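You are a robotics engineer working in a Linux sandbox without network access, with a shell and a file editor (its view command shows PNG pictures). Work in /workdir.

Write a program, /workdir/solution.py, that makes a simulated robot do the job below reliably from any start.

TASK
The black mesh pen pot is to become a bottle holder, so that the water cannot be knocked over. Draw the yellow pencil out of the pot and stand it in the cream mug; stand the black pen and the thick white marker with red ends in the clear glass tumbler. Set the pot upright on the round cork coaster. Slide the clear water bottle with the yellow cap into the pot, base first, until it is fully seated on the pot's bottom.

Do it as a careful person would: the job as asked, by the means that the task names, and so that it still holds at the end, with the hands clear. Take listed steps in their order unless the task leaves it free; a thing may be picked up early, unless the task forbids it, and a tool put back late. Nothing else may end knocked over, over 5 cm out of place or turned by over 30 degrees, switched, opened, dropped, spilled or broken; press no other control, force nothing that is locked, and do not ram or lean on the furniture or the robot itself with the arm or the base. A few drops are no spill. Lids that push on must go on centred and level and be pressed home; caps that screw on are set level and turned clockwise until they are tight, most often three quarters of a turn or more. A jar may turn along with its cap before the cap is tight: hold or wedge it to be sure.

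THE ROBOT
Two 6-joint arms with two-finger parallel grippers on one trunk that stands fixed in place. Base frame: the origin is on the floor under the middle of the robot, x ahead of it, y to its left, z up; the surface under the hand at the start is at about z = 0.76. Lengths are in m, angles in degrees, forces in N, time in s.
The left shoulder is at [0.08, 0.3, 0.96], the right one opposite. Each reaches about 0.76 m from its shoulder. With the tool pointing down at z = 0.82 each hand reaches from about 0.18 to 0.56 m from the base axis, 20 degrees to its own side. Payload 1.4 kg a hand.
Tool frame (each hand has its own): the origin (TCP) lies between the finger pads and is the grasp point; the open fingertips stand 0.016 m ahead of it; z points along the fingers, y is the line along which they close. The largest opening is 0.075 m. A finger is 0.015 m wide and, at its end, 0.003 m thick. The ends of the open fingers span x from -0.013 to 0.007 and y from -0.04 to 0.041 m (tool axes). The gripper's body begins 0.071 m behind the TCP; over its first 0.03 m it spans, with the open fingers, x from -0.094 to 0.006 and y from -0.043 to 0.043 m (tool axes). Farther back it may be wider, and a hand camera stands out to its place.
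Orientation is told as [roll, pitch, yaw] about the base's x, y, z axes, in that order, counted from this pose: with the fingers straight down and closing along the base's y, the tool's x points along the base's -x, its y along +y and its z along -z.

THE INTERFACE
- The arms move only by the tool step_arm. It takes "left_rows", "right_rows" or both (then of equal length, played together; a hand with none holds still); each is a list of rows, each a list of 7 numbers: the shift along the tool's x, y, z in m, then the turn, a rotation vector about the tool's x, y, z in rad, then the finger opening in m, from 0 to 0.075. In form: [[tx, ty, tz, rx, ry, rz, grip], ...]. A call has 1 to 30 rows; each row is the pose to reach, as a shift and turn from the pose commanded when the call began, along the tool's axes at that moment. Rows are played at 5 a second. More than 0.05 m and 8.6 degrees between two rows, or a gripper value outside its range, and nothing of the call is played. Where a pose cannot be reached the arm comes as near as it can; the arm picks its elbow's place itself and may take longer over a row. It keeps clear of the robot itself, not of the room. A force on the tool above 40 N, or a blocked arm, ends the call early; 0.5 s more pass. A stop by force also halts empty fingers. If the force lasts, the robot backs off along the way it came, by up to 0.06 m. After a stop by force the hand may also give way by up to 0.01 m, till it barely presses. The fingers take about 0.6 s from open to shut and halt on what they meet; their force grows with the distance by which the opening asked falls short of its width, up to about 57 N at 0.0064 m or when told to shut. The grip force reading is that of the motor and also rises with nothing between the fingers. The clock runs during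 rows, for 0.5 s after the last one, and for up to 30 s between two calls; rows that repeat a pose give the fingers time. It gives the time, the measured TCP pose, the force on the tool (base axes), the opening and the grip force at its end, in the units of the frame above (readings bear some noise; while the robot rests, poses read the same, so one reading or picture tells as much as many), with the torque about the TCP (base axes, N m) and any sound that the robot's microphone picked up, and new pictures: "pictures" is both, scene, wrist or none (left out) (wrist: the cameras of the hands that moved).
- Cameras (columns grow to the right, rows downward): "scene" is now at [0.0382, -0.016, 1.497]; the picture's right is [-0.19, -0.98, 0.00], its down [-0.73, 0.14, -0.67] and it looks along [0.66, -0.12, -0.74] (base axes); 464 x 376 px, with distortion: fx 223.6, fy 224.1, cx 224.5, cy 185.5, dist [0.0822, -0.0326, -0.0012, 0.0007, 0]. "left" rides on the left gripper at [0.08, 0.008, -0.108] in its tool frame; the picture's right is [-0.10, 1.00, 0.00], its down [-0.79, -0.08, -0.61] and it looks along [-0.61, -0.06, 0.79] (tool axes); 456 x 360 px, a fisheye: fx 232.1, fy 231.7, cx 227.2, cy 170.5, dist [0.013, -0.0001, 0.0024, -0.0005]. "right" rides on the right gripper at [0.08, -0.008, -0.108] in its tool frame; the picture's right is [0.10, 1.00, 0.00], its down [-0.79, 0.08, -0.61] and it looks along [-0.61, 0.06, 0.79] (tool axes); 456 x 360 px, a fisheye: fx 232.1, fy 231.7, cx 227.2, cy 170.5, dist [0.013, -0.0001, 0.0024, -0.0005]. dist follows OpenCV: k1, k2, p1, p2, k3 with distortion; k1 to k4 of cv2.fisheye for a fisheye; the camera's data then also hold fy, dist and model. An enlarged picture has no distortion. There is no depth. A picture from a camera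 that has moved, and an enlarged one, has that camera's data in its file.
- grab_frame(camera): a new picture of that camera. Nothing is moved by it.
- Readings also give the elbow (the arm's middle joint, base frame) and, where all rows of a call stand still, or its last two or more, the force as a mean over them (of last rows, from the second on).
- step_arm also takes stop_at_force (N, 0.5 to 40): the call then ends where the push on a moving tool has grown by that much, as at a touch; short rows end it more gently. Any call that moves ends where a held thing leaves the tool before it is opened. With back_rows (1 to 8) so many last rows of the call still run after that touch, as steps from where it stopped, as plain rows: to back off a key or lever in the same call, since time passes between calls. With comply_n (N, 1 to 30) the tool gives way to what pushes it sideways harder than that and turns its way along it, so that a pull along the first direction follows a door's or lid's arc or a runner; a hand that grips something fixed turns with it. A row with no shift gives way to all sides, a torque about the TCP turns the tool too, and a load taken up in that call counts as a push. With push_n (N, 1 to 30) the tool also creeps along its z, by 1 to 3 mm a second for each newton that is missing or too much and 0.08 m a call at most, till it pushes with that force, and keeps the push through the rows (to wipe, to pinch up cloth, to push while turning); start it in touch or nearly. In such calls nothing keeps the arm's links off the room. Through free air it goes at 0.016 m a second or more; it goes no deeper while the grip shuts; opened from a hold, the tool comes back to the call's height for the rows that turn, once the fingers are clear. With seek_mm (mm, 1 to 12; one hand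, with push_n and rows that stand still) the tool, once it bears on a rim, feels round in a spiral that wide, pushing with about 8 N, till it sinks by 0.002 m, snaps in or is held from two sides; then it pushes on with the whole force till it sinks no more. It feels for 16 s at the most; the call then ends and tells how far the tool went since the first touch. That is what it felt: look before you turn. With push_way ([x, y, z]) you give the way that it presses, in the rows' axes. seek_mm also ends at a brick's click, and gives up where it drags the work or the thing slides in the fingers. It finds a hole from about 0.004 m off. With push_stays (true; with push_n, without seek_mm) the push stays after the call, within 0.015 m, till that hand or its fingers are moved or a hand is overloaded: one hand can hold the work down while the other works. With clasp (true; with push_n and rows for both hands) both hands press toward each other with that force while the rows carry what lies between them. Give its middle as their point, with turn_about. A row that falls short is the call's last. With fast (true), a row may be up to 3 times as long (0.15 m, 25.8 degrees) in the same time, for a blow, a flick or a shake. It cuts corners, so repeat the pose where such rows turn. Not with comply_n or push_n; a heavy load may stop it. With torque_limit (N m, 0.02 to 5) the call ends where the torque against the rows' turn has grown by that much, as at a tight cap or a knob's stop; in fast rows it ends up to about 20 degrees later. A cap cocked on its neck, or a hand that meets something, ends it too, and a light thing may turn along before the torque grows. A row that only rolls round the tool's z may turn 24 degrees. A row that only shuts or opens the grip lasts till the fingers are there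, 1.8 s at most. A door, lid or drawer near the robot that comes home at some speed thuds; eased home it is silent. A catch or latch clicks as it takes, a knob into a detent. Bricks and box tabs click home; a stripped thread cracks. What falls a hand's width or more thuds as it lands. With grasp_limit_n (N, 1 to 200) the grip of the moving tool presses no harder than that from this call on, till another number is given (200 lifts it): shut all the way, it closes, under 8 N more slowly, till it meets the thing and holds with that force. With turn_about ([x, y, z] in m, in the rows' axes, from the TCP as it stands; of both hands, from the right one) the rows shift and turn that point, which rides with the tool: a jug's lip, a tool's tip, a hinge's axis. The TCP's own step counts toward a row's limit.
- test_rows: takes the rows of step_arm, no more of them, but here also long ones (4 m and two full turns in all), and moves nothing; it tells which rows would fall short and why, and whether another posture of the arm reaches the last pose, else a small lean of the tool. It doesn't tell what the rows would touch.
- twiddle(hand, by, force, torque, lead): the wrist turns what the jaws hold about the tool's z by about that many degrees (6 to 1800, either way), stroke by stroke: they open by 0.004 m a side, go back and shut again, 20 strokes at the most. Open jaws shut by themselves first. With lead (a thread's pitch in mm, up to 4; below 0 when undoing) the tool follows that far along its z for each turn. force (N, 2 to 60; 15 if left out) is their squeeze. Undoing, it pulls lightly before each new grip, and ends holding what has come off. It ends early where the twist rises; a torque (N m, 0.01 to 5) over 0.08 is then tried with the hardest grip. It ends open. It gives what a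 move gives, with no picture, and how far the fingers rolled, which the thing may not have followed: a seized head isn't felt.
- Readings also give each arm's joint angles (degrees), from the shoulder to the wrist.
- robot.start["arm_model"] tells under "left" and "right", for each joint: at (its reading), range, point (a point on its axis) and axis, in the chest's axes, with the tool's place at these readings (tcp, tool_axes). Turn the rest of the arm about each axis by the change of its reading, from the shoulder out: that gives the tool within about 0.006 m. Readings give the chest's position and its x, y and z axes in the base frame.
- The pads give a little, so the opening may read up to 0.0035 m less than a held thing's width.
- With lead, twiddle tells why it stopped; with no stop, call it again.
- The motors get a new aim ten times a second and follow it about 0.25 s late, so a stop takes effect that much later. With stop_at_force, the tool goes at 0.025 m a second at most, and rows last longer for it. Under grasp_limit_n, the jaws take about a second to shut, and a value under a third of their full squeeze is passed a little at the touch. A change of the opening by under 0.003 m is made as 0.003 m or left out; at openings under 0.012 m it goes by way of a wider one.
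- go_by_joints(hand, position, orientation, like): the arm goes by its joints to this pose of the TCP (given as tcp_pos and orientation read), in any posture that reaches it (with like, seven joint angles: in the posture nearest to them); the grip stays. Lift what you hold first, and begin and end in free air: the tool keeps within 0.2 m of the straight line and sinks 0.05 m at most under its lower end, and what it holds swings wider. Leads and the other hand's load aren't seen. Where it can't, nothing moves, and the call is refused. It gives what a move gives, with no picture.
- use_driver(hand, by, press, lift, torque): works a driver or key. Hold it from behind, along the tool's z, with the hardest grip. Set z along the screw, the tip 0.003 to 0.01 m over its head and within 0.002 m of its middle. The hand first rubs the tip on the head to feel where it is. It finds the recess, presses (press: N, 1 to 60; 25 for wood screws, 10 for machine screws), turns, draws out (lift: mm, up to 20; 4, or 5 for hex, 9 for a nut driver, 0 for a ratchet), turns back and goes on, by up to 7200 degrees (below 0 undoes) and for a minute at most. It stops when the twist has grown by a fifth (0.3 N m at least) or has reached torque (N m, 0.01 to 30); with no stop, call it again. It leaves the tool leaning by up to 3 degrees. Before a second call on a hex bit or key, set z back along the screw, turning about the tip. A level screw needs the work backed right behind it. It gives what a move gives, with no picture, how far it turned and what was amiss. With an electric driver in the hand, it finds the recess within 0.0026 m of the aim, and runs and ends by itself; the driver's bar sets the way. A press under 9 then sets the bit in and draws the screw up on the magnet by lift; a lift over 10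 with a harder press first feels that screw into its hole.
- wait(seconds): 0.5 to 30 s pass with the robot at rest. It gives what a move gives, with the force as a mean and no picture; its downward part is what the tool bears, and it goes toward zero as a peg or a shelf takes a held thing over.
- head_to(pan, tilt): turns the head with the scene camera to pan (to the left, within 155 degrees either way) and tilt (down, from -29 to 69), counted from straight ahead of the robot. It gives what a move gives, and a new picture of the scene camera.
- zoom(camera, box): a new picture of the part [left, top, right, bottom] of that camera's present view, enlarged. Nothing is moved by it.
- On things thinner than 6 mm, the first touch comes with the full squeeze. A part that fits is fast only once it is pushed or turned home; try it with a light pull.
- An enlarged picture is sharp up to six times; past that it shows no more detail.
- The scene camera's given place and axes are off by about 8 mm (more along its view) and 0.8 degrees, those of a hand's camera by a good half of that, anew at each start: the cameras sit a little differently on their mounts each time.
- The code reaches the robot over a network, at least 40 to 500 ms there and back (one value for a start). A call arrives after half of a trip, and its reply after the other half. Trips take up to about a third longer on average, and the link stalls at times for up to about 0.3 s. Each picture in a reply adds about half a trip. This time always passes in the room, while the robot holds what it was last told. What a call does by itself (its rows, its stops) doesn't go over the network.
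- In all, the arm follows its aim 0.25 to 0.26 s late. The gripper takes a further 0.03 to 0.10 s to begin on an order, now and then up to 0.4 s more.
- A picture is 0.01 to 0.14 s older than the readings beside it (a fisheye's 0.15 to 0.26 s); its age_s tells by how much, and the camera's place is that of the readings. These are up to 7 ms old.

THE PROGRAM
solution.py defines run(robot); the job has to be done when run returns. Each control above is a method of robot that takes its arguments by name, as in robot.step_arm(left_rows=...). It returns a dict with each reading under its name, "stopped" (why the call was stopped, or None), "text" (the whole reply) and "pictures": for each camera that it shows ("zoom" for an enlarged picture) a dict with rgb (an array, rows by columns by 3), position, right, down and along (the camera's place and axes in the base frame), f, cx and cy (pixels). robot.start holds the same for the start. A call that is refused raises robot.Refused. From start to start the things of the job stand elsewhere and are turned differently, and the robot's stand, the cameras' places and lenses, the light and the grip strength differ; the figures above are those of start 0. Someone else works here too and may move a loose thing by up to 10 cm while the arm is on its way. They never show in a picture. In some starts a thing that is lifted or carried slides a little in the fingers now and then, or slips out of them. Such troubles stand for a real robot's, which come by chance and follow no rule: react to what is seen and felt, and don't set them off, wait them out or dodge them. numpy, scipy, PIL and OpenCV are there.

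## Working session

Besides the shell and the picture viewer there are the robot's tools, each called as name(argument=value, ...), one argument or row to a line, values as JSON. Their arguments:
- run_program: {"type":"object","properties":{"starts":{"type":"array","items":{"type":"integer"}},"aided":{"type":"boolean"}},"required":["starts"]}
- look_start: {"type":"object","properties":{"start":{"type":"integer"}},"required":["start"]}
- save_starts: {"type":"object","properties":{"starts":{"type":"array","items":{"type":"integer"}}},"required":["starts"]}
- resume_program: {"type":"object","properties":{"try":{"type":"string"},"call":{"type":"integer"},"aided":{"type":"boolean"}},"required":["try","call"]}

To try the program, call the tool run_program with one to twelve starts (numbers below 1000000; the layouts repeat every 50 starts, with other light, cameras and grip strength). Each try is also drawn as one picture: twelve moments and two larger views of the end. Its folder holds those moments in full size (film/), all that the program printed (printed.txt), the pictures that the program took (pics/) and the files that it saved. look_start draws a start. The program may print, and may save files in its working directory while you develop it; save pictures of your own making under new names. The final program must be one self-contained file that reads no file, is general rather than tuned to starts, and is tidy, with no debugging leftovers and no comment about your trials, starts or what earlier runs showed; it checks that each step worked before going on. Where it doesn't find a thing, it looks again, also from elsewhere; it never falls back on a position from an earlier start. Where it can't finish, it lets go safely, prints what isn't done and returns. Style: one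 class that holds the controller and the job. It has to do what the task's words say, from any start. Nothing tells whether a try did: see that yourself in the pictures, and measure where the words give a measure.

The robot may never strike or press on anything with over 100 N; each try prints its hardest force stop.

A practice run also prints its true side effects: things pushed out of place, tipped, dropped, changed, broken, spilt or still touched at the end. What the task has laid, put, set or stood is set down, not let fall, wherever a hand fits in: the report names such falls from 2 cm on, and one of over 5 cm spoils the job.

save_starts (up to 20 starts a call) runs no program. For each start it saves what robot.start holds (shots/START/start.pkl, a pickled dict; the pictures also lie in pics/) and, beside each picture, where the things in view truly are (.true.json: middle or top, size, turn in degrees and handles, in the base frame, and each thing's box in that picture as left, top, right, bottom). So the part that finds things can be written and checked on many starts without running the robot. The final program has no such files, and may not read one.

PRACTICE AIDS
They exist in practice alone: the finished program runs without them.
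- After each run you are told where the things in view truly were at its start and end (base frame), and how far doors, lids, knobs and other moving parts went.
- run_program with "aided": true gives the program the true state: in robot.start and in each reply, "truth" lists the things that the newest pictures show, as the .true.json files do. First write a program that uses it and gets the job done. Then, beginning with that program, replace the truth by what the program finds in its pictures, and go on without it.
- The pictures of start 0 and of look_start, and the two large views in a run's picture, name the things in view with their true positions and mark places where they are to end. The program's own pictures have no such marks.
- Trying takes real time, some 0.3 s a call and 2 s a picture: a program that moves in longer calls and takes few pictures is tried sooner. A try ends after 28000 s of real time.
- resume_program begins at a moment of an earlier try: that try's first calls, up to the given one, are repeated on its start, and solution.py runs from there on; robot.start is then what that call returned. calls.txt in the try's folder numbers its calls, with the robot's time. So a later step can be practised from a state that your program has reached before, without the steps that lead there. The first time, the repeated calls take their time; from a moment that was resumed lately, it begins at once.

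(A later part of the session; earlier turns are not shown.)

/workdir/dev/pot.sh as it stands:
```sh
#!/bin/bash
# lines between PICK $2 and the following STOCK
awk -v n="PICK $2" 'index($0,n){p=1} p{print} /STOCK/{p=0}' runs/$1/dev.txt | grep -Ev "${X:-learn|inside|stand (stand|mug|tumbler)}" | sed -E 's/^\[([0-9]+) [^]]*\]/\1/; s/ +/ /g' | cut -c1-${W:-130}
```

run_program(
  starts=[19,20,21,22,23,24,25,26,27,29],
  aided=true,
)

```text
start 19: the program ran to its end; ended at 546 s after 333 calls; force stops 0; side effects: none; picture: runs/022_start19/film.png
truly, at the start (base frame, m): pencil middle [0.493, 0.068, 0.849], turned 161.0 degrees; mug middle [0.47, 0.322, 0.807], turned -135.0 degrees; marker pen middle [0.462, 0.096, 0.831], turned 27.0 degrees; tumbler middle [0.618, 0.052, 0.806], turned 3.0 degrees; pen middle [0.485, 0.097, 0.835], turned -144.0 degrees; pen pot middle [0.463, 0.079, 0.809], turned -80.0 degrees; coaster middle [0.478, -0.165, 0.763], turned -74.0 degrees; water bottle middle [0.446, -0.049, 0.866], turned -11.0 degrees; lid middle [0.446, -0.049, 0.97], turned -11.0 degrees; backtick key middle [0.49, -0.571, 0.792], slid to -0.0 (shut 0.0, open 0.004); escape key middle [0.514, -0.566, 0.795], slid to -0.0 (shut 0.0, open 0.004); tab key middle [0.473, -0.58, 0.79], slid to -0.0 (shut 0.0, open 0.004); control key middle [0.417, -0.589, 0.785], slid to -0.0 (shut 0.0, open 0.004); caps lock key middle [0.455, -0.586, 0.788], slid to -0.0 (shut 0.0, open 0.004); shift key middle [0.437, -0.595, 0.787], slid to -0.0 (shut 0.0, open 0.004); one key middle [0.494, -0.59, 0.792], slid to -0.0 (shut 0.0, open 0.004)
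truly, at the end (base frame, m): pencil middle [0.475, 0.274, 0.838], turned -25.0 degrees; mug middle [0.48, 0.256, 0.807], turned -134.0 degrees; marker pen middle [0.606, 0.043, 0.839], turned 59.0 degrees; tumbler middle [0.618, 0.052, 0.806], turned 4.0 degrees; pen middle [0.646, 0.065, 0.842], turned -174.0 degrees; pen pot middle [0.48, -0.163, 0.815], turned -69.0 degrees; coaster middle [0.478, -0.165, 0.763], turned -74.0 degrees; water bottle middle [0.48, -0.166, 0.876], turned -16.0 degrees; lid middle [0.48, -0.166, 0.98], turned -16.0 degrees; control key middle [0.417, -0.589, 0.785], slid to -0.0 (shut 0.0, open 0.004); shift key middle [0.437, -0.595, 0.787], slid to -0.0 (shut 0.0, open 0.004); meta key middle [0.422, -0.612, 0.785], slid to -0.0 (shut 0.0, open 0.004); a key middle [0.46, -0.612, 0.788], slid to -0.0 (shut 0.0, open 0.004); alt key middle [0.426, -0.636, 0.785], slid to -0.0 (shut 0.0, open 0.004); w key middle [0.482, -0.622, 0.79], slid to -0.0 (shut 0.0, open 0.004)
truly, parts that move: backtick key slides from 0 (shut) to 4 (open) mm: -0 at the start, -0 to -0 on the way, -0 at the end; escape key slides from 0 (shut) to 4 (open) mm: -0 at the start, -0 to -0 on the way, -0 at the end; tab key slides from 0 (shut) to 4 (open) mm: -0 at the start, -0 to -0 on the way, -0 at the end; control key slides from 0 (shut) to 4 (open) mm: -0 at the start, -0 to -0 on the way, -0 at the end; caps lock key slides from 0 (shut) to 4 (open) mm: -0 at the start, -0 to -0 on the way, -0 at the end; shift key slides from 0 (shut) to 4 (open) mm: -0 at the start, -0 to -0 on the way, -0 at the end; one key slides from 0 (shut) to 4 (open) mm: -0 at the start, -0 to -0 on the way, -0 at the end; monitor power button slides from 0 (shut) to 2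 (open) mm: -0 at the start, -0 to -0 on the way, -0 at the end
The job is done.

start 20: the program ran to its end; ended at 523 s after 328 calls; force stops 0; side effects: none; picture: runs/022_start20/film.png
truly, at the start (base frame, m): pencil middle [0.507, 0.016, 0.849], turned 163.0 degrees; mug middle [0.548, 0.298, 0.807], turned 70.0 degrees; marker pen middle [0.476, 0.043, 0.831], turned 28.0 degrees; tumbler middle [0.639, 0.139, 0.806], turned -83.0 degrees; pen middle [0.499, 0.044, 0.835], turned -142.0 degrees; pen pot middle [0.477, 0.026, 0.809], turned -78.0 degrees; coaster middle [0.622, -0.186, 0.763], turned 154.0 degrees; water bottle middle [0.437, -0.091, 0.866], turned -35.0 degrees; lid middle [0.437, -0.091, 0.97], turned -35.0 degrees; backtick key middle [0.49, -0.621, 0.792], slid to -0.0 (shut 0.0, open 0.004); escape key middle [0.514, -0.616, 0.795], slid to -0.0 (shut 0.0, open 0.004); tab key middle [0.473, -0.63, 0.79], slid to -0.0 (shut 0.0, open 0.004); control key middle [0.417, -0.639, 0.785], slid to -0.0 (shut 0.0, open 0.004); caps lock key middle [0.455, -0.636, 0.788], slid to -0.0 (shut 0.0, open 0.004); shift key middle [0.437, -0.645, 0.787], slid to -0.0 (shut 0.0, open 0.004); one key middle [0.494, -0.64, 0.792], slid to -0.0 (shut 0.0, open 0.004)
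truly, at the end (base frame, m): pencil middle [0.523, 0.281, 0.838], turned -12.0 degrees; mug middle [0.548, 0.298, 0.807], turned 70.0 degrees; marker pen middle [0.636, 0.13, 0.839], turned 44.0 degrees; tumbler middle [0.639, 0.139, 0.806], turned -83.0 degrees; pen middle [0.627, 0.139, 0.828], turned 15.0 degrees; pen pot middle [0.615, -0.185, 0.815], turned -72.0 degrees; coaster middle [0.622, -0.186, 0.763], turned 154.0 degrees; water bottle middle [0.615, -0.185, 0.876], turned -32.0 degrees; lid middle [0.615, -0.185, 0.98], turned -32.0 degrees; control key middle [0.417, -0.639, 0.785], slid to -0.0 (shut 0.0, open 0.004)
truly, parts that move: backtick key slides from 0 (shut) to 4 (open) mm: -0 at the start, -0 to -0 on the way, -0 at the end; escape key slides from 0 (shut) to 4 (open) mm: -0 at the start, -0 to -0 on the way, -0 at the end; tab key slides from 0 (shut) to 4 (open) mm: -0 at the start, -0 to -0 on the way, -0 at the end; control key slides from 0 (shut) to 4 (open) mm: -0 at the start, -0 to -0 on the way, -0 at the end; caps lock key slides from 0 (shut) to 4 (open) mm: -0 at the start, -0 to -0 on the way, -0 at the end; shift key slides from 0 (shut) to 4 (open) mm: -0 at the start, -0 to -0 on the way, -0 at the end; one key slides from 0 (shut) to 4 (open) mm: -0 at the start, -0 to -0 on the way, -0 at the end; monitor power button slides from 0 (shut) to 2 (open) mm: -0 at the start, -0 to -0 on the way, -0 at the end
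The job is done.

start 21: the program ran to its end; ended at 1053 s after 699 calls; force stops 0; side effects: pen pot tipped; picture: runs/022_start21/film.png
truly, at the start (base frame, m): pencil middle [0.431, 0.065, 0.849], turned 11.0 degrees; mug middle [0.48, 0.211, 0.807], turned 54.0 degrees; marker pen middle [0.471, 0.057, 0.831], turned -124.0 degrees; tumbler middle [0.626, 0.143, 0.806], turned 169.0 degrees; pen middle [0.452, 0.045, 0.835], turned 66.0 degrees; pen pot middle [0.462, 0.071, 0.809], turned 130.0 degrees; coaster middle [0.618, 0.011, 0.763], turned -48.0 degrees; water bottle middle [0.433, -0.167, 0.866], turned 75.0 degrees; lid middle [0.433, -0.167, 0.97], turned 75.0 degrees; backtick key middle [0.49, -0.571, 0.792], slid to -0.0 (shut 0.0, open 0.004); escape key middle [0.514, -0.566, 0.795], slid to -0.0 (shut 0.0, open 0.004); tab key middle [0.473, -0.58, 0.79], slid to -0.0 (shut 0.0, open 0.004); control key middle [0.417, -0.589, 0.785], slid to -0.0 (shut 0.0, open 0.004); caps lock key middle [0.455, -0.586, 0.788], slid to -0.0 (shut 0.0, open 0.004); shift key middle [0.437, -0.595, 0.787], slid to -0.0 (shut 0.0, open 0.004); one key middle [0.494, -0.59, 0.792], slid to -0.0 (shut 0.0, open 0.004)
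truly, at the end (base frame, m): pencil middle [0.452, 0.19, 0.838], turned 23.0 degrees; mug middle [0.48, 0.211, 0.807], turned 54.0 degrees; marker pen middle [0.64, 0.149, 0.839], turned -117.0 degrees; tumbler middle [0.626, 0.143, 0.806], turned 169.0 degrees; pen middle [0.602, 0.124, 0.841], turned 32.0 degrees; pen pot middle [0.554, 0.033, 0.803], turned 62.0 degrees; coaster middle [0.619, 0.011, 0.763], turned -48.0 degrees; water bottle middle [0.433, -0.167, 0.866], turned 75.0 degrees; lid middle [0.433, -0.167, 0.97], turned 75.0 degrees; control key middle [0.417, -0.589, 0.785], slid to -0.0 (shut 0.0, open 0.004); caps lock key middle [0.455, -0.586, 0.788], slid to -0.0 (shut 0.0, open 0.004); tab key middle [0.473, -0.58, 0.79], slid to -0.0 (shut 0.0, open 0.004); shift key middle [0.437, -0.595, 0.787], slid to -0.0 (shut 0.0, open 0.004); meta key middle [0.422, -0.612, 0.785], slid to -0.0 (shut 0.0, open 0.004); a key middle [0.46, -0.612, 0.788], slid to -0.0 (shut 0.0, open 0.004); z key middle [0.444, -0.625, 0.787], slid to -0.0 (shut 0.0, open 0.004)
truly, parts that move: backtick key slides from 0 (shut) to 4 (open) mm: -0 at the start, -0 to -0 on the way, -0 at the end; escape key slides from 0 (shut) to 4 (open) mm: -0 at the start, -0 to -0 on the way, -0 at the end; tab key slides from 0 (shut) to 4 (open) mm: -0 at the start, -0 to -0 on the way, -0 at the end; control key slides from 0 (shut) to 4 (open) mm: -0 at the start, -0 to -0 on the way, -0 at the end; caps lock key slides from 0 (shut) to 4 (open) mm: -0 at the start, -0 to -0 on the way, -0 at the end; shift key slides from 0 (shut) to 4 (open) mm: -0 at the start, -0 to -0 on the way, -0 at the end; one key slides from 0 (shut) to 4 (open) mm: -0 at the start, -0 to -0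 on the way, -0 at the end; monitor power button slides from 0 (shut) to 2 (open) mm: -0 at the start, -0 to -0 on the way, -0 at the end
Setback: the pot was not found.
Setback: the pot was not found.
Setback: the pot was not found.
Setback: the pot was not found.
Setback: the pot was not found.
Setback: the pot was not found.
Setback: the pot was not found.
Setback: the pot was not found.
Setback: the pot was not found.
Setback: the pot was not found.
Not done: the pot is not in its place at the coaster.
Not done: the bottle is not in its place at the pot.

start 22: the program ran to its end; ended at 541 s after 347 calls; force stops 0; side effects: none; picture: runs/022_start22/film.png
truly, at the start (base frame, m): pencil middle [0.45, 0.137, 0.849], turned -21.0 degrees; mug middle [0.475, 0.392, 0.807], turned 25.0 degrees; marker pen middle [0.48, 0.108, 0.831], turned -155.0 degrees; tumbler middle [0.633, 0.151, 0.806], turned -50.0 degrees; pen middle [0.457, 0.108, 0.835], turned 34.0 degrees; pen pot middle [0.48, 0.125, 0.809], turned 99.0 degrees; coaster middle [0.559, -0.011, 0.763], turned -70.0 degrees; water bottle middle [0.469, -0.151, 0.866], turned -132.0 degrees; lid middle [0.469, -0.151, 0.97], turned -132.0 degrees; backtick key middle [0.49, -0.521, 0.792], slid to -0.0 (shut 0.0, open 0.004); tab key middle [0.473, -0.53, 0.79], slid to -0.0 (shut 0.0, open 0.004); control key middle [0.417, -0.539, 0.785], slid to -0.0 (shut 0.0, open 0.004); caps lock key middle [0.455, -0.536, 0.788], slid to -0.0 (shut 0.0, open 0.004); escape key middle [0.514, -0.516, 0.795], slid to -0.0 (shut 0.0, open 0.004); shift key middle [0.437, -0.545, 0.787], slid to -0.0 (shut 0.0, open 0.004); one key middle [0.494, -0.54, 0.792], slid to -0.0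 (shut 0.0, open 0.004)
truly, at the end (base frame, m): pencil middle [0.461, 0.353, 0.852], turned 90.0 degrees; mug middle [0.475, 0.392, 0.807], turned 25.0 degrees; marker pen middle [0.65, 0.15, 0.839], turned -119.0 degrees; tumbler middle [0.633, 0.151, 0.806], turned -50.0 degrees; pen middle [0.603, 0.149, 0.841], turned 8.0 degrees; pen pot middle [0.559, -0.009, 0.815], turned 100.0 degrees; coaster middle [0.559, -0.011, 0.763], turned -70.0 degrees; water bottle middle [0.561, -0.005, 0.876], turned -123.0 degrees; control key middle [0.417, -0.539, 0.785], slid to -0.0 (shut 0.0, open 0.004); caps lock key middle [0.455, -0.536, 0.788], slid to -0.0 (shut 0.0, open 0.004); shift key middle [0.437, -0.545, 0.787], slid to -0.0 (shut 0.0, open 0.004); tab key middle [0.473, -0.53, 0.79], slid to -0.0 (shut 0.0, open 0.004); backtick key middle [0.49, -0.521, 0.792], slid to -0.0 (shut 0.0, open 0.004); meta key middle [0.422, -0.562, 0.785], slid to -0.0 (shut 0.0, open 0.004); escape key middle [0.514, -0.516, 0.795], slid to -0.0 (shut 0.0, open 0.004); microphone middle [0.274, -0.703, 1.199], turned to -0.0 degrees (shut -90.0, open 90.0)
truly, parts that move: backtick key slides from 0 (shut) to 4 (open) mm: -0 at the start, -0 to -0 on the way, -0 at the end; tab key slides from 0 (shut) to 4 (open) mm: -0 at the start, -0 to -0 on the way, -0 at the end; control key slides from 0 (shut) to 4 (open) mm: -0 at the start, -0 to -0 on the way, -0 at the end; caps lock key slides from 0 (shut) to 4 (open) mm: -0 at the start, -0 to -0 on the way, -0 at the end; escape key slides from 0 (shut) to 4 (open) mm: -0 at the start, -0 to -0 on the way, -0 at the end; shift key slides from 0 (shut) to 4 (open) mm: -0 at the start, -0 to -0 on the way, -0 at the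 end; one key slides from 0 (shut) to 4 (open) mm: -0 at the start, -0 to -0 on the way, -0 at the end; function one key slides from 0 (shut) to 4 (open) mm: -0 at the start, -0 to -0 on the way, -0 at the end
Setback: the marker slipped out of the fingers.
The job is done.

start 23: the program ran to its end; ended at 500 s after 332 calls; force stops 0; side effects: none; picture: runs/022_start23/film.png
truly, at the start (base frame, m): pencil middle [0.506, 0.056, 0.849], turned 119.0 degrees; mug middle [0.561, 0.277, 0.807], turned 94.0 degrees; marker pen middle [0.502, 0.097, 0.831], turned -15.0 degrees; tumbler middle [0.647, 0.116, 0.806], turned -139.0 degrees; pen middle [0.519, 0.082, 0.835], turned 174.0 degrees; pen pot middle [0.491, 0.084, 0.809], turned -121.0 degrees; coaster middle [0.62, -0.095, 0.763], turned -166.0 degrees; water bottle middle [0.492, -0.141, 0.866], turned -168.0 degrees; lid middle [0.492, -0.141, 0.97], turned -168.0 degrees; backtick key middle [0.49, -0.571, 0.792], slid to -0.0 (shut 0.0, open 0.004); escape key middle [0.514, -0.566, 0.795], slid to -0.0 (shut 0.0, open 0.004); tab key middle [0.473, -0.58, 0.79], slid to -0.0 (shut 0.0, open 0.004); control key middle [0.417, -0.589, 0.785], slid to -0.0 (shut 0.0, open 0.004); caps lock key middle [0.455, -0.586, 0.788], slid to -0.0 (shut 0.0, open 0.004); shift key middle [0.437, -0.595, 0.787], slid to -0.0 (shut 0.0, open 0.004); one key middle [0.494, -0.59, 0.792], slid to -0.0 (shut 0.0, open 0.004)
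truly, at the end (base frame, m): pencil middle [0.565, 0.227, 0.852], turned 85.0 degrees; mug middle [0.561, 0.277, 0.807], turned 94.0 degrees; marker pen middle [0.639, 0.105, 0.839], turned -14.0 degrees; tumbler middle [0.647, 0.116, 0.806], turned -139.0 degrees; pen middle [0.636, 0.12, 0.828], turned -13.0 degrees; pen pot middle [0.619, -0.093, 0.815], turned -167.0 degrees; coaster middle [0.62, -0.095, 0.763], turned -166.0 degrees; water bottle middle [0.621, -0.092, 0.876], turned -168.0 degrees; lid middle [0.621, -0.092, 0.98], turned -168.0 degrees; control key middle [0.417, -0.589, 0.785], slid to -0.0 (shut 0.0, open 0.004); shift key middle [0.437, -0.595, 0.787], slid to -0.0 (shut 0.0, open 0.004); escape key middle [0.514, -0.566, 0.795], slid to -0.0 (shut 0.0, open 0.004); meta key middle [0.422, -0.612, 0.785], slid to -0.0 (shut 0.0, open 0.004); a key middle [0.46, -0.612, 0.788], slid to -0.0 (shut 0.0, open 0.004); function one key middle [0.518, -0.59, 0.795], slid to -0.0 (shut 0.0, open 0.004); z key middle [0.444, -0.625, 0.787], slid to -0.0 (shut 0.0, open 0.004)
truly, parts that move: backtick key slides from 0 (shut) to 4 (open) mm: -0 at the start, -0 to -0 on the way, -0 at the end; escape key slides from 0 (shut) to 4 (open) mm: -0 at the start, -0 to -0 on the way, -0 at the end; tab key slides from 0 (shut) to 4 (open) mm: -0 at the start, -0 to -0 on the way, -0 at the end; control key slides from 0 (shut) to 4 (open) mm: -0 at the start, -0 to -0 on the way, -0 at the end; caps lock key slides from 0 (shut) to 4 (open) mm: -0 at the start, -0 to -0 on the way, -0 at the end; shift key slides from 0 (shut) to 4 (open) mm: -0 at the start, -0 to -0 on the way, -0 at the end; one key slides from 0 (shut) to 4 (open) mm: -0 at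 the start, -0 to -0 on the way, -0 at the end; monitor power button slides from 0 (shut) to 2 (open) mm: -0 at the start, -0 to -0 on the way, -0 at the end
The job is done.

start 24: the program ran to its end; ended at 447 s after 325 calls; force stops 0; side effects: none; picture: runs/022_start24/film.png
truly, at the start (base frame, m): pencil middle [0.466, 0.065, 0.849], turned 99.0 degrees; mug middle [0.502, 0.214, 0.807], turned -180.0 degrees; marker pen middle [0.475, 0.106, 0.831], turned -35.0 degrees; tumbler middle [0.638, 0.156, 0.806], turned 7.0 degrees; pen middle [0.487, 0.086, 0.835], turned 154.0 degrees; pen pot middle [0.461, 0.097, 0.809], turned -141.0 degrees; coaster middle [0.633, -0.08, 0.763], turned -79.0 degrees; water bottle middle [0.473, -0.237, 0.866], turned 51.0 degrees; lid middle [0.473, -0.237, 0.97], turned 51.0 degrees; control key middle [0.417, -0.589, 0.785], slid to -0.0 (shut 0.0, open 0.004); caps lock key middle [0.455, -0.586, 0.788], slid to -0.0 (shut 0.0, open 0.004); shift key middle [0.437, -0.595, 0.787], slid to -0.0 (shut 0.0, open 0.004); tab key middle [0.473, -0.58, 0.79], slid to -0.0 (shut 0.0, open 0.004); backtick key middle [0.49, -0.571, 0.792], slid to -0.0 (shut 0.0, open 0.004); meta key middle [0.422, -0.612, 0.785], slid to -0.0 (shut 0.0, open 0.004); escape key middle [0.514, -0.566, 0.795], slid to -0.0 (shut 0.0, open 0.004)
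truly, at the end (base frame, m): pencil middle [0.497, 0.193, 0.852], turned 40.0 degrees; mug middle [0.502, 0.214, 0.807], turned -180.0 degrees; marker pen middle [0.64, 0.145, 0.839], turned -32.0 degrees; tumbler middle [0.638, 0.156, 0.806], turned 8.0 degrees; pen middle [0.618, 0.176, 0.842], turned -41.0 degrees; pen pot middle [0.632, -0.077, 0.815], turned -179.0 degrees; coaster middle [0.633, -0.08, 0.763], turned -78.0 degrees; water bottle middle [0.63, -0.075, 0.876], turned 54.0 degrees; lid middle [0.63, -0.075, 0.98], turned 54.0 degrees; control key middle [0.417, -0.589, 0.785], slid to -0.0 (shut 0.0, open 0.004); shift key middle [0.437, -0.595, 0.787], slid to -0.0 (shut 0.0, open 0.004); escape key middle [0.514, -0.566, 0.795], slid to -0.0 (shut 0.0, open 0.004); meta key middle [0.422, -0.612, 0.785], slid to -0.0 (shut 0.0, open 0.004); alt key middle [0.426, -0.636, 0.785], slid to -0.0 (shut 0.0, open 0.004)
truly, parts that move: control key slides from 0 (shut) to 4 (open) mm: -0 at the start, -0 to -0 on the way, -0 at the end; caps lock key slides from 0 (shut) to 4 (open) mm: -0 at the start, -0 to -0 on the way, -0 at the end; shift key slides from 0 (shut) to 4 (open) mm: -0 at the start, -0 to -0 on the way, -0 at the end; tab key slides from 0 (shut) to 4 (open) mm: -0 at the start, -0 to -0 on the way, -0 at the end; backtick key slides from 0 (shut) to 4 (open) mm: -0 at the start, -0 to -0 on the way, -0 at the end; meta key slides from 0 (shut) to 4 (open) mm: -0 at the start, -0 to -0 on the way, -0 at the end; escape key slides from 0 (shut) to 4 (open) mm: -0 at the start, -0 to -0 on the way, -0 at the end; one key slides from 0 (shut) to 4 (open) mm: -0 at the start, -0 to -0 on the way, -0 at the end
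The job is done.

start 25: the program ran to its end; ended at 566 s after 336 calls; force stops 0; side effects: none; picture: runs/022_start25/film.png
truly, at the start (base frame, m): pencil middle [0.59, 0.082, 0.849], turned -134.0 degrees; mug middle [0.454, 0.212, 0.807], turned -12.0 degrees; marker pen middle [0.553, 0.065, 0.831], turned 91.0 degrees; tumbler middle [0.614, 0.215, 0.806], turned -37.0 degrees; pen middle [0.562, 0.086, 0.835], turned -79.0 degrees; pen pot middle [0.568, 0.059, 0.809], turned -15.0 degrees; coaster middle [0.597, -0.075, 0.763], turned -145.0 degrees; water bottle middle [0.459, -0.199, 0.866], turned 46.0 degrees; lid middle [0.459, -0.199, 0.97], turned 46.0 degrees; backtick key middle [0.49, -0.571, 0.792], slid to -0.0 (shut 0.0, open 0.004); escape key middle [0.514, -0.566, 0.795], slid to -0.0 (shut 0.0, open 0.004); tab key middle [0.473, -0.58, 0.79], slid to -0.0 (shut 0.0, open 0.004); control key middle [0.417, -0.589, 0.785], slid to -0.0 (shut 0.0, open 0.004); caps lock key middle [0.455, -0.586, 0.788], slid to -0.0 (shut 0.0, open 0.004); shift key middle [0.437, -0.595, 0.787], slid to -0.0 (shut 0.0, open 0.004); one key middle [0.494, -0.59, 0.792], slid to -0.0 (shut 0.0, open 0.004)
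truly, at the end (base frame, m): pencil middle [0.467, 0.218, 0.852], turned 175.0 degrees; mug middle [0.454, 0.212, 0.807], turned -12.0 degrees; marker pen middle [0.59, 0.209, 0.838], turned 12.0 degrees; tumbler middle [0.614, 0.215, 0.806], turned -37.0 degrees; pen middle [0.636, 0.236, 0.842], turned -136.0 degrees; pen pot middle [0.597, -0.073, 0.815], turned -21.0 degrees; coaster middle [0.597, -0.075, 0.763], turned -145.0 degrees; water bottle middle [0.599, -0.071, 0.876], turned 51.0 degrees; lid middle [0.599, -0.071, 0.98], turned 51.0 degrees; control key middle [0.417, -0.589, 0.785], slid to -0.0 (shut 0.0, open 0.004); shift key middle [0.437, -0.595, 0.787], slid to -0.0 (shut 0.0, open 0.004); escape key middle [0.514, -0.566, 0.795], slid to -0.0 (shut 0.0, open 0.004); meta key middle [0.422, -0.612, 0.785], slid to -0.0 (shut 0.0, open 0.004); z key middle [0.444, -0.625, 0.787], slid to -0.0 (shut 0.0, open 0.004); alt key middle [0.426, -0.636, 0.785], slid to -0.0 (shut 0.0, open 0.004); s key middle [0.464, -0.63, 0.788], slid to -0.0 (shut 0.0, open 0.004)
truly, parts that move: backtick key slides from 0 (shut) to 4 (open) mm: -0 at the start, -0 to -0 on the way, -0 at the end; escape key slides from 0 (shut) to 4 (open) mm: -0 at the start, -0 to -0 on the way, -0 at the end; tab key slides from 0 (shut) to 4 (open) mm: -0 at the start, -0 to -0 on the way, -0 at the end; control key slides from 0 (shut) to 4 (open) mm: -0 at the start, -0 to -0 on the way, -0 at the end; caps lock key slides from 0 (shut) to 4 (open) mm: -0 at the start, -0 to -0 on the way, -0 at the end; shift key slides from 0 (shut) to 4 (open) mm: -0 at the start, -0 to -0 on the way, -0 at the end; one key slides from 0 (shut) to 4 (open) mm: -0 at the start,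 -0 to -0 on the way, -0 at the end; monitor power button slides from 0 (shut) to 2 (open) mm: -0 at the start, -0 to -0 on the way, -0 at the end
The job is done.

start 26: the program ran to its end; ended at 564 s after 324 calls; force stops 0; side effects: none; picture: runs/022_start26/film.png
truly, at the start (base frame, m): pencil middle [0.358, 0.129, 0.849], turned -18.0 degrees; mug middle [0.45, 0.286, 0.807], turned 173.0 degrees; marker pen middle [0.389, 0.102, 0.831], turned -152.0 degrees; tumbler middle [0.575, 0.065, 0.806], turned -155.0 degrees; pen middle [0.366, 0.101, 0.835], turned 37.0 degrees; pen pot middle [0.388, 0.119, 0.809], turned 101.0 degrees; coaster middle [0.608, -0.11, 0.763], turned 40.0 degrees; water bottle middle [0.413, -0.156, 0.866], turned 163.0 degrees; lid middle [0.413, -0.156, 0.97], turned 163.0 degrees; escape key middle [0.464, -0.566, 0.795], slid to -0.0 (shut 0.0, open 0.004); backtick key middle [0.44, -0.571, 0.792], slid to -0.0 (shut 0.0, open 0.004); tab key middle [0.423, -0.58, 0.79], slid to -0.0 (shut 0.0, open 0.004); caps lock key middle [0.405, -0.586, 0.788], slid to -0.0 (shut 0.0, open 0.004); control key middle [0.367, -0.589, 0.785], slid to -0.0 (shut 0.0, open 0.004); one key middle [0.444, -0.59, 0.792], slid to -0.0 (shut 0.0, open 0.004); shift key middle [0.387, -0.595, 0.787], slid to -0.0 (shut 0.0, open 0.004)
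truly, at the end (base frame, m): pencil middle [0.444, 0.265, 0.85], turned 20.0 degrees; mug middle [0.45, 0.286, 0.807], turned 173.0 degrees; marker pen middle [0.583, 0.057, 0.839], turned -155.0 degrees; tumbler middle [0.575, 0.065, 0.806], turned -155.0 degrees; pen middle [0.544, 0.065, 0.842], turned 1.0 degrees; pen pot middle [0.609, -0.11, 0.815], turned 94.0 degrees; coaster middle [0.608, -0.11, 0.763], turned 40.0 degrees; water bottle middle [0.608, -0.113, 0.876], turned 163.0 degrees; lid middle [0.608, -0.113, 0.98], turned 163.0 degrees; control key middle [0.367, -0.589, 0.785], slid to -0.0 (shut 0.0, open 0.004); tab key middle [0.423, -0.58, 0.79], slid to -0.0 (shut 0.0, open 0.004); caps lock key middle [0.405, -0.586, 0.788], slid to -0.0 (shut 0.0, open 0.004); shift key middle [0.387, -0.595, 0.787], slid to -0.0 (shut 0.0, open 0.004); meta key middle [0.372, -0.612, 0.785], slid to -0.0 (shut 0.0, open 0.004); a key middle [0.41, -0.612, 0.788], slid to -0.0 (shut 0.0, open 0.004); z key middle [0.394, -0.625, 0.787], slid to -0.0 (shut 0.0, open 0.004)
truly, parts that move: escape key slides from 0 (shut) to 4 (open) mm: -0 at the start, -0 to -0 on the way, -0 at the end; backtick key slides from 0 (shut) to 4 (open) mm: -0 at the start, -0 to -0 on the way, -0 at the end; tab key slides from 0 (shut) to 4 (open) mm: -0 at the start, -0 to -0 on the way, -0 at the end; caps lock key slides from 0 (shut) to 4 (open) mm: -0 at the start, -0 to -0 on the way, -0 at the end; control key slides from 0 (shut) to 4 (open) mm: -0 at the start, -0 to -0 on the way, -0 at the end; one key slides from 0 (shut) to 4 (open) mm: -0 at the start, -0 to -0 on the way, -0 at the end; shift key slides from 0 (shut) to 4 (open) mm: -0 at the start, -0 to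 -0 on the way, -0 at the end; function one key slides from 0 (shut) to 4 (open) mm: -0 at the start, -0 to -0 on the way, -0 at the end
The job is done.

start 27: the program ran to its end; ended at 506 s after 331 calls; force stops 0; side effects: water is still touched; water/cap is still touched; picture: runs/022_start27/film.png
truly, at the start (base frame, m): pencil middle [0.437, 0.035, 0.849], turned -178.0 degrees; mug middle [0.515, 0.246, 0.807], turned 152.0 degrees; marker pen middle [0.398, 0.049, 0.831], turned 48.0 degrees; tumbler middle [0.521, 0.021, 0.806], turned 106.0 degrees; pen middle [0.419, 0.058, 0.835], turned -123.0 degrees; pen pot middle [0.405, 0.034, 0.809], turned -59.0 degrees; coaster middle [0.579, -0.124, 0.763], turned -36.0 degrees; water bottle middle [0.431, -0.23, 0.866], turned -50.0 degrees; lid middle [0.431, -0.23, 0.97], turned -50.0 degrees; control key middle [0.367, -0.639, 0.785], slid to -0.0 (shut 0.0, open 0.004); backtick key middle [0.44, -0.621, 0.792], slid to -0.0 (shut 0.0, open 0.004); tab key middle [0.423, -0.63, 0.79], slid to -0.0 (shut 0.0, open 0.004); caps lock key middle [0.405, -0.636, 0.788], slid to -0.0 (shut 0.0, open 0.004); pen middle [0.74, 0.345, 0.765], turned -6.0 degrees; escape key middle [0.464, -0.616, 0.795], slid to -0.0 (shut 0.0, open 0.004); shift key middle [0.387, -0.645, 0.787], slid to -0.0 (shut 0.0, open 0.004)
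truly, at the end (base frame, m): pencil middle [0.536, 0.207, 0.852], turned 93.0 degrees; mug middle [0.515, 0.246, 0.807], turned 152.0 degrees; marker pen middle [0.506, 0.021, 0.839], turned 48.0 degrees; tumbler middle [0.521, 0.021, 0.806], turned 106.0 degrees; pen middle [0.542, 0.0, 0.842], turned 121.0 degrees; pen pot middle [0.581, -0.122, 0.815], turned -83.0 degrees; coaster middle [0.579, -0.124, 0.763], turned -36.0 degrees; water bottle middle [0.343, -0.324, 1.0], turned -16.0 degrees; lid middle [0.334, -0.32, 1.103], turned -16.0 degrees; backtick key middle [0.44, -0.621, 0.792], slid to -0.0 (shut 0.0, open 0.004); escape key middle [0.464, -0.616, 0.795], slid to -0.0 (shut 0.0, open 0.004); tab key middle [0.423, -0.63, 0.79], slid to -0.0 (shut 0.0, open 0.004); caps lock key middle [0.405, -0.636, 0.788], slid to -0.0 (shut 0.0, open 0.004); control key middle [0.367, -0.639, 0.785], slid to -0.0 (shut 0.0, open 0.004); shift key middle [0.387, -0.645, 0.787], slid to -0.0 (shut 0.0, open 0.004); one key middle [0.444, -0.64, 0.792], slid to -0.0 (shut 0.0, open 0.004)
truly, parts that move: control key slides from 0 (shut) to 4 (open) mm: -0 at the start, -0 to -0 on the way, -0 at the end; backtick key slides from 0 (shut) to 4 (open) mm: -0 at the start, -0 to -0 on the way, -0 at the end; tab key slides from 0 (shut) to 4 (open) mm: -0 at the start, -0 to -0 on the way, -0 at the end; caps lock key slides from 0 (shut) to 4 (open) mm: -0 at the start, -0 to -0 on the way, -0 at the end; escape key slides from 0 (shut) to 4 (open) mm: -0 at the start, -0 to -0 on the way, -0 at the end; shift key slides from 0 (shut) to 4 (open) mm: -0 at the start, -0 to -0 on the way, -0 at the end; one key slides from 0 (shut) to 4 (open) mm: -0 at the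 start, -0 to -0 on the way, -0 at the end; function one key slides from 0 (shut) to 4 (open) mm: -0 at the start, -0 to -0 on the way, -0 at the end
Setback: the right arm was stopped: stopped in row 24 (right hand): the arm was blocked (hand on something outside); the commanded pose is now the measured one.
Setback: the right arm was stopped: stopped in row 25 (right hand): the arm was blocked (hand on something outside); the commanded pose is now the measured one.
Setback: the right arm was stopped: stopped in row 5 (right hand): the arm was blocked (hand on something outside); the commanded pose is now the measured one.
Setback: the right arm was stopped: stopped in row 4 (right hand): the arm was blocked (hand on something outside); the commanded pose is now the measured one.
Setback: the right arm was stopped: stopped in row 4 (right hand): the arm was blocked (hand on something outside); the commanded pose is now the measured one.
Setback: the right arm was stopped: stopped in row 4 (right hand): the arm was blocked (hand on something outside); the commanded pose is now the measured one.
Setback: the right arm was stopped: stopped in row 4 (right hand): the arm was blocked (hand on something outside); the commanded pose is now the measured one.
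Setback: the right arm was stopped: stopped in row 4 (right hand): the arm was blocked (hand on something outside); the commanded pose is now the measured one.
Setback: the right arm was stopped: stopped in row 5 (right hand): the arm was blocked (hand on something outside); the commanded pose is now the measured one.
Setback: the right arm was stopped: stopped in row 6 (right hand): the arm was blocked (hand on something outside); the commanded pose is now the measured one.
Setback: the right arm was stopped: stopped in row 4 (right hand): the arm was blocked (hand on something outside); the commanded pose is now the measured one.
Setback: the right arm was stopped: stopped in row 4 (right hand): the arm was blocked (hand on something outside); the commanded pose is now the measured one.
Setback: the right arm was stopped: stopped in row 4 (right hand): the arm was blocked (hand on something outside); the commanded pose is now the measured one.
Setback: the right arm was stopped: stopped in row 4 (right hand): the arm was blocked (hand on something outside); the commanded pose is now the measured one.
Setback: the right arm was stopped: stopped in row 4 (right hand): the arm was blocked (hand on something outside); the commanded pose is now the measured one.
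Not done: the bottle is not in its place at the pot.

start 29: the program ran to its end; ended at 418 s after 317 calls; force stops 0; side effects: none; picture: runs/022_start29/film.png
truly, at the start (base frame, m): pencil middle [0.4, 0.125, 0.849], turned -42.0 degrees; mug middle [0.566, 0.26, 0.807], turned -81.0 degrees; marker pen middle [0.417, 0.087, 0.831], turned -177.0 degrees; tumbler middle [0.575, 0.103, 0.806], turned -47.0 degrees; pen middle [0.396, 0.096, 0.835], turned 13.0 degrees; pen pot middle [0.423, 0.103, 0.809], turned 77.0 degrees; coaster middle [0.472, -0.11, 0.763], turned 56.0 degrees; water bottle middle [0.5, -0.235, 0.866], turned 94.0 degrees; lid middle [0.5, -0.235, 0.97], turned 94.0 degrees; control key middle [0.367, -0.589, 0.785], slid to -0.0 (shut 0.0, open 0.004); backtick key middle [0.44, -0.571, 0.792], slid to -0.0 (shut 0.0, open 0.004); caps lock key middle [0.405, -0.586, 0.788], slid to -0.0 (shut 0.0, open 0.004); tab key middle [0.423, -0.58, 0.79], slid to -0.0 (shut 0.0, open 0.004); shift key middle [0.387, -0.595, 0.787], slid to -0.0 (shut 0.0, open 0.004); escape key middle [0.464, -0.566, 0.795], slid to -0.0 (shut 0.0, open 0.004); one key middle [0.444, -0.59, 0.792], slid to -0.0 (shut 0.0, open 0.004)
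truly, at the end (base frame, m): pencil middle [0.538, 0.259, 0.852], turned 40.0 degrees; mug middle [0.566, 0.26, 0.807], turned -81.0 degrees; marker pen middle [0.589, 0.091, 0.839], turned -170.0 degrees; tumbler middle [0.575, 0.103, 0.806], turned -47.0 degrees; pen middle [0.545, 0.104, 0.841], turned -3.0 degrees; pen pot middle [0.472, -0.111, 0.815], turned 79.0 degrees; coaster middle [0.472, -0.11, 0.763], turned 56.0 degrees; water bottle middle [0.469, -0.111, 0.876], turned 92.0 degrees; lid middle [0.469, -0.111, 0.98], turned 92.0 degrees; control key middle [0.367, -0.589, 0.785], slid to -0.0 (shut 0.0, open 0.004); tab key middle [0.423, -0.58, 0.79], slid to -0.0 (shut 0.0, open 0.004); caps lock key middle [0.405, -0.586, 0.788], slid to -0.0 (shut 0.0, open 0.004); shift key middle [0.387, -0.595, 0.787], slid to -0.0 (shut 0.0, open 0.004); meta key middle [0.372, -0.612, 0.785], slid to -0.0 (shut 0.0, open 0.004); z key middle [0.394, -0.625, 0.787], slid to -0.0 (shut 0.0, open 0.004); alt key middle [0.376, -0.636, 0.785], slid to -0.0 (shut 0.0, open 0.004)
truly, parts that move: control key slides from 0 (shut) to 4 (open) mm: -0 at the start, -0 to -0 on the way, -0 at the end; backtick key slides from 0 (shut) to 4 (open) mm: -0 at the start, -0 to -0 on the way, -0 at the end; caps lock key slides from 0 (shut) to 4 (open) mm: -0 at the start, -0 to -0 on the way, -0 at the end; tab key slides from 0 (shut) to 4 (open) mm: -0 at the start, -0 to -0 on the way, -0 at the end; shift key slides from 0 (shut) to 4 (open) mm: -0 at the start, -0 to -0 on the way, -0 at the end; escape key slides from 0 (shut) to 4 (open) mm: -0 at the start, -0 to -0 on the way, -0 at the end; one key slides from 0 (shut) to 4 (open) mm: -0 at the start, -0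 to -0 on the way, -0 at the end; meta key slides from 0 (shut) to 4 (open) mm: -0 at the start, -0 to -0 on the way, -0 at the end
The job is done.
```

```bash
cd /workdir; X='learn|inside|  stand (stand|mug|tumbler|bottle)' dev/pot.sh 022_start21 pot | head -60
```

```text
218 PICK pot left
220 fingers left 0.03 gap 0.0308
221 settle [-1.4 0.3 -2.8 0.4 0.1 -0.1] lead [-0. -0.1 0.1 -0.1 -0. -0. ]
226 stand pot [450.2 69.5 0. ] tilt 0 q 1.49 3 8649
226 plan pot left cost 3.8 [433.3 36.4 846.6] az -32 dip 45
227 settle [-0.2 0.2 -0.1 0.2 0.1 -0. ] lead [-0. -0.1 0.1 -0.1 -0. -0. ]
229 settle [ 0.3 0.2 -0.2 0.1 -0.1 0.1] lead [ 1.2 -1.3 1.5 -0.3 -0.2 -0.1]
230 fingers left 0.0 gap 0.007
231 settle [ 2.1 -0.8 -2.9 -0.2 -0.2 -0.1] lead [ 1.2 -1.3 1.5 -0.3 -0.2 -0.1]
231 LIFTED gap 0.0069
232 plan place ('left', 'coaster') [593.7 -22.3 853.2] az -32 dip 45
234 settle [-0.6 -0.1 -0.7 0. 0.2 -0.2] lead [-1. 1.1 -1.9 0.3 0.4 -0.1]
239 stand coaster [609.9 10.8 0. ] tilt 0 q 0.90 3 8649
239 held pot q 1.26 change [-1.8 -1.1 -0.3 0. 1.3 -0.1] [607.9 7. 37.3] tilt 1
239 centre [609. 6.5 86.3] true [617. 6. 85.] z [0.796, 0.894]
239 plan place ('left', 'coaster') [591.9 -20.3 851.7] az -32 dip 43
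241 settle [ 0.7 -0.2 -3.2 -0.1 -0.3 -0.2] lead [ 0.8 0.8 3.2 -0.1 -0.5 -0.2]
243 lower [ 1. -1.3 6.6 -0.4 -0.8 -0.2] lead [-1.1 1.7 -0.3 0.4 0.6 0. ]
248 stand coaster [609.5 10. 0. ] tilt 0 q 0.92 3 8649
248 held pot q 1.49 change [-9.1 0.1 -5.3 -0.3 -4.9 0.1] [615.1 9.2 35.1] tilt 6
248 centre [610.8 11.5 83.9] true [621. 11. 72.] z [0.781, 0.884]
254 lower [ 2.1 -2.6 10.2 -0.7 -1. -0.2] lead [-6.8 5.7 -7.1 1.3 2. 0.2]
 TEXT 259 t: 374.1 left hand out of reach, approached as far as the arm can: row 1 (row 1: the arm can't take that pose from this 
259 fingers left 0.03 gap 0.03
260 SET DOWN
268 stand pot [587.7 12.2 6. ] tilt 0 q 1.46 1 107520
268 stand pot [594.4 11.9 6. ] tilt 0 q 0.95 1 49
268 stand coaster [740.9 242.9 0. ] tilt 0 q 0.89 1 107520
268 stand coaster [609.7 10.8 0. ] tilt 0 q 0.47 1 49
268 MISS coaster
272 stand coaster [875.4 252.3 0. ] tilt 0 q 0.76 3 107520
272 stand coaster [611.4 11.2 0. ] tilt 0 q 0.48 3 49
272 MISS coaster
272 stand coaster [611.1 11.1 0. ] tilt 0 q 0.49 3 169
272 MISS coaster
272 stand pot [587.9 12.2 6. ] tilt 0 q 1.46 3 169
272 STOCK [{'pot': 'coaster'}, {'bottle': 'pot'}]
272 PICK pot left
274 fingers left 0.03 gap 0.03
277 settle [ 0.1 0.7 -0.5 0.2 -0.3 0.2] lead [ 3.6 -2.8 0.8 1.7 3.6 0.1]
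282 stand pot [583.5 12.2 6. ] tilt 0 q 1.17 3 8649
282 stand coaster [610.6 10.8 0. ] tilt 0 q 0.53 3 8649
282 MISS coaster
282 plan pot left cost 3.8 [566.6 -20.9 852.6] az -32 dip 45
284 settle [ 0.6 -0.4 -0.9 -0.1 -0. 0.1] lead [ 4.2 -2. -0.1 1.7 3.5 0. ]
286 settle [ 1.4 -1.2 -0.9 0.2 0.1 0.1] lead [ 3. -1.9 -0.1 1.6 3.3 -0. ]
287 fingers left 0.0 gap 0.0084
288 settle [-0.5 0.2 -6.8 0. 0.1 0.1] lead [ 3. -1.9 -0.1 1.6 3.3 -0. ]
288 LIFTED gap 0.0084
289 plan place ('left', 'coaster') [593.3 -23.8 848.5] az -32 dip 45
291 settle [ 0. -0.3 3. -0.3 -0.8 -0.1] lead [ 2.8 -0.4 -2.2 1.9 3.3 -0.2]
296 stand coaster [610. 11.2 0. ] tilt 0 q 0.94 3 8649
296 held pot q 1.37 change [ 1.4 -1.4 -1.8 -0. 0.8 -0.1] [606.9 6.7 39.9] tilt 0
296 centre [606.7 6.8 88.9] true [616. 6. 90.] z [0.799, 0.901]
296 plan place ('left', 'coaster') [595.5 -22.1 848.2] az -32 dip 44
298 settle [ 0.3 -0.2 2.2 -0.2 -0.3 -0.1] lead [ 2.4 -0.1 -4. 2. 3.7 -0.1]
300 lower [ 0.2 0.3 -0.4 0.1 0.2 -0.1] lead [ 1.6 0.1 -4.9 2.1 3.8 -0. ]
305 stand coaster [609.2 11.6 0. ] tilt 0 q 0.89 3 8649
305 held pot q 1.43 change [-9.3 -1. -9.1 0.4 -0.4 -0.4] [609.2 11. 30.6] tilt 1
305 centre [609.4 11.5 79.6] true [619. 11. 67.] z [0.777, 0.878]
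```

```bash
cd /workdir; W=230 X='learn|inside|  stand ' dev/pot.sh 022_start27 bottle | head -24
```

```text
268 PICK bottle right
270 fingers right 0.053 gap 0.0528
272 settle [ 2.4 -0.2 -2.3 -0.5 0. -0.1] lead [-4.1 -0.3 3.2 1. 0.2 -0.3]
277 plan bottle right cost 3.2 [ 425.3 -228.4 957. ] az 8 dip 40
279 settle [ 0.3 -0.7 -1.6 -0.1 0.3 -0.2] lead [-4.9 -0.3 4.8 1. 0.1 -0. ]
280 settle [-0. -0.7 -1.7 -0.1 0.3 -0.2] lead [-4.9 -0.3 4.8 1. 0.1 -0. ]
281 fingers right 0.0 gap 0.0291
283 settle [ 1.7 0.5 3.5 0. -0.8 0.1] lead [-9.3 -0.9 4.8 1.1 0.7 -0. ]
283 LIFTED gap 0.0291
284 plan place ('right', 'pot') [ 574.1 -118.9 963.2] az 8 dip 40
 TEXT 285 t: 408.3 right joints allow a turn about the tool's z of: [100.0, -130.0] stops so far: 1 stopped in row 24 (right hand): the arm was blocked (hand on something outside); the commanded pose is now the measured one
PRINT Setback: the right arm was stopped: stopped in row 24 (right hand): the arm was blocked (hand on something outside); the commanded pose is now the measured one.
285 plan place ('right', None) [ 425.5 -228.3 954.2] az 8 dip 40
 TEXT 286 t: 415.3 right joints allow a turn about the tool's z of: [110.0, -120.0] stops so far: 2 stopped in row 25 (right hand): the arm was blocked (hand on something outside); the commanded pose is now the measured one
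PRINT Setback: the right arm was stopped: stopped in row 25 (right hand): the arm was blocked (hand on something outside); the commanded pose is now the measured one.
286 plan place ('right', None) [ 425.5 -228.3 954.2] az 8 dip 40
 TEXT 287 t: 418.0 right joints allow a turn about the tool's z of: [110.0, -120.0] stops so far: 3 stopped in row 5 (right hand): the arm was blocked (hand on something outside); the commanded pose is now the measured one
PRINT Setback: the right arm was stopped: stopped in row 5 (right hand): the arm was blocked (hand on something outside); the commanded pose is now the measured one.
287 plan place ('right', None) [ 425.5 -228.3 954.2] az 8 dip 40
 TEXT 288 t: 420.6 right joints allow a turn about the tool's z of: [110.0, -120.0] stops so far: 4 stopped in row 4 (right hand): the arm was blocked (hand on something outside); the commanded pose is now the measured one
PRINT Setback: the right arm was stopped: stopped in row 4 (right hand): the arm was blocked (hand on something outside); the commanded pose is now the measured one.
288 plan place ('right', None) [ 425.5 -228.3 954.2] az 8 dip 40
 TEXT 289 t: 423.1 right joints allow a turn about the tool's z of: [110.0, -120.0] stops so far: 5 stopped in row 4 (right hand): the arm was blocked (hand on something outside); the commanded pose is now the measured one
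PRINT Setback: the right arm was stopped: stopped in row 4 (right hand): the arm was blocked (hand on something outside); the commanded pose is now the measured one.
```

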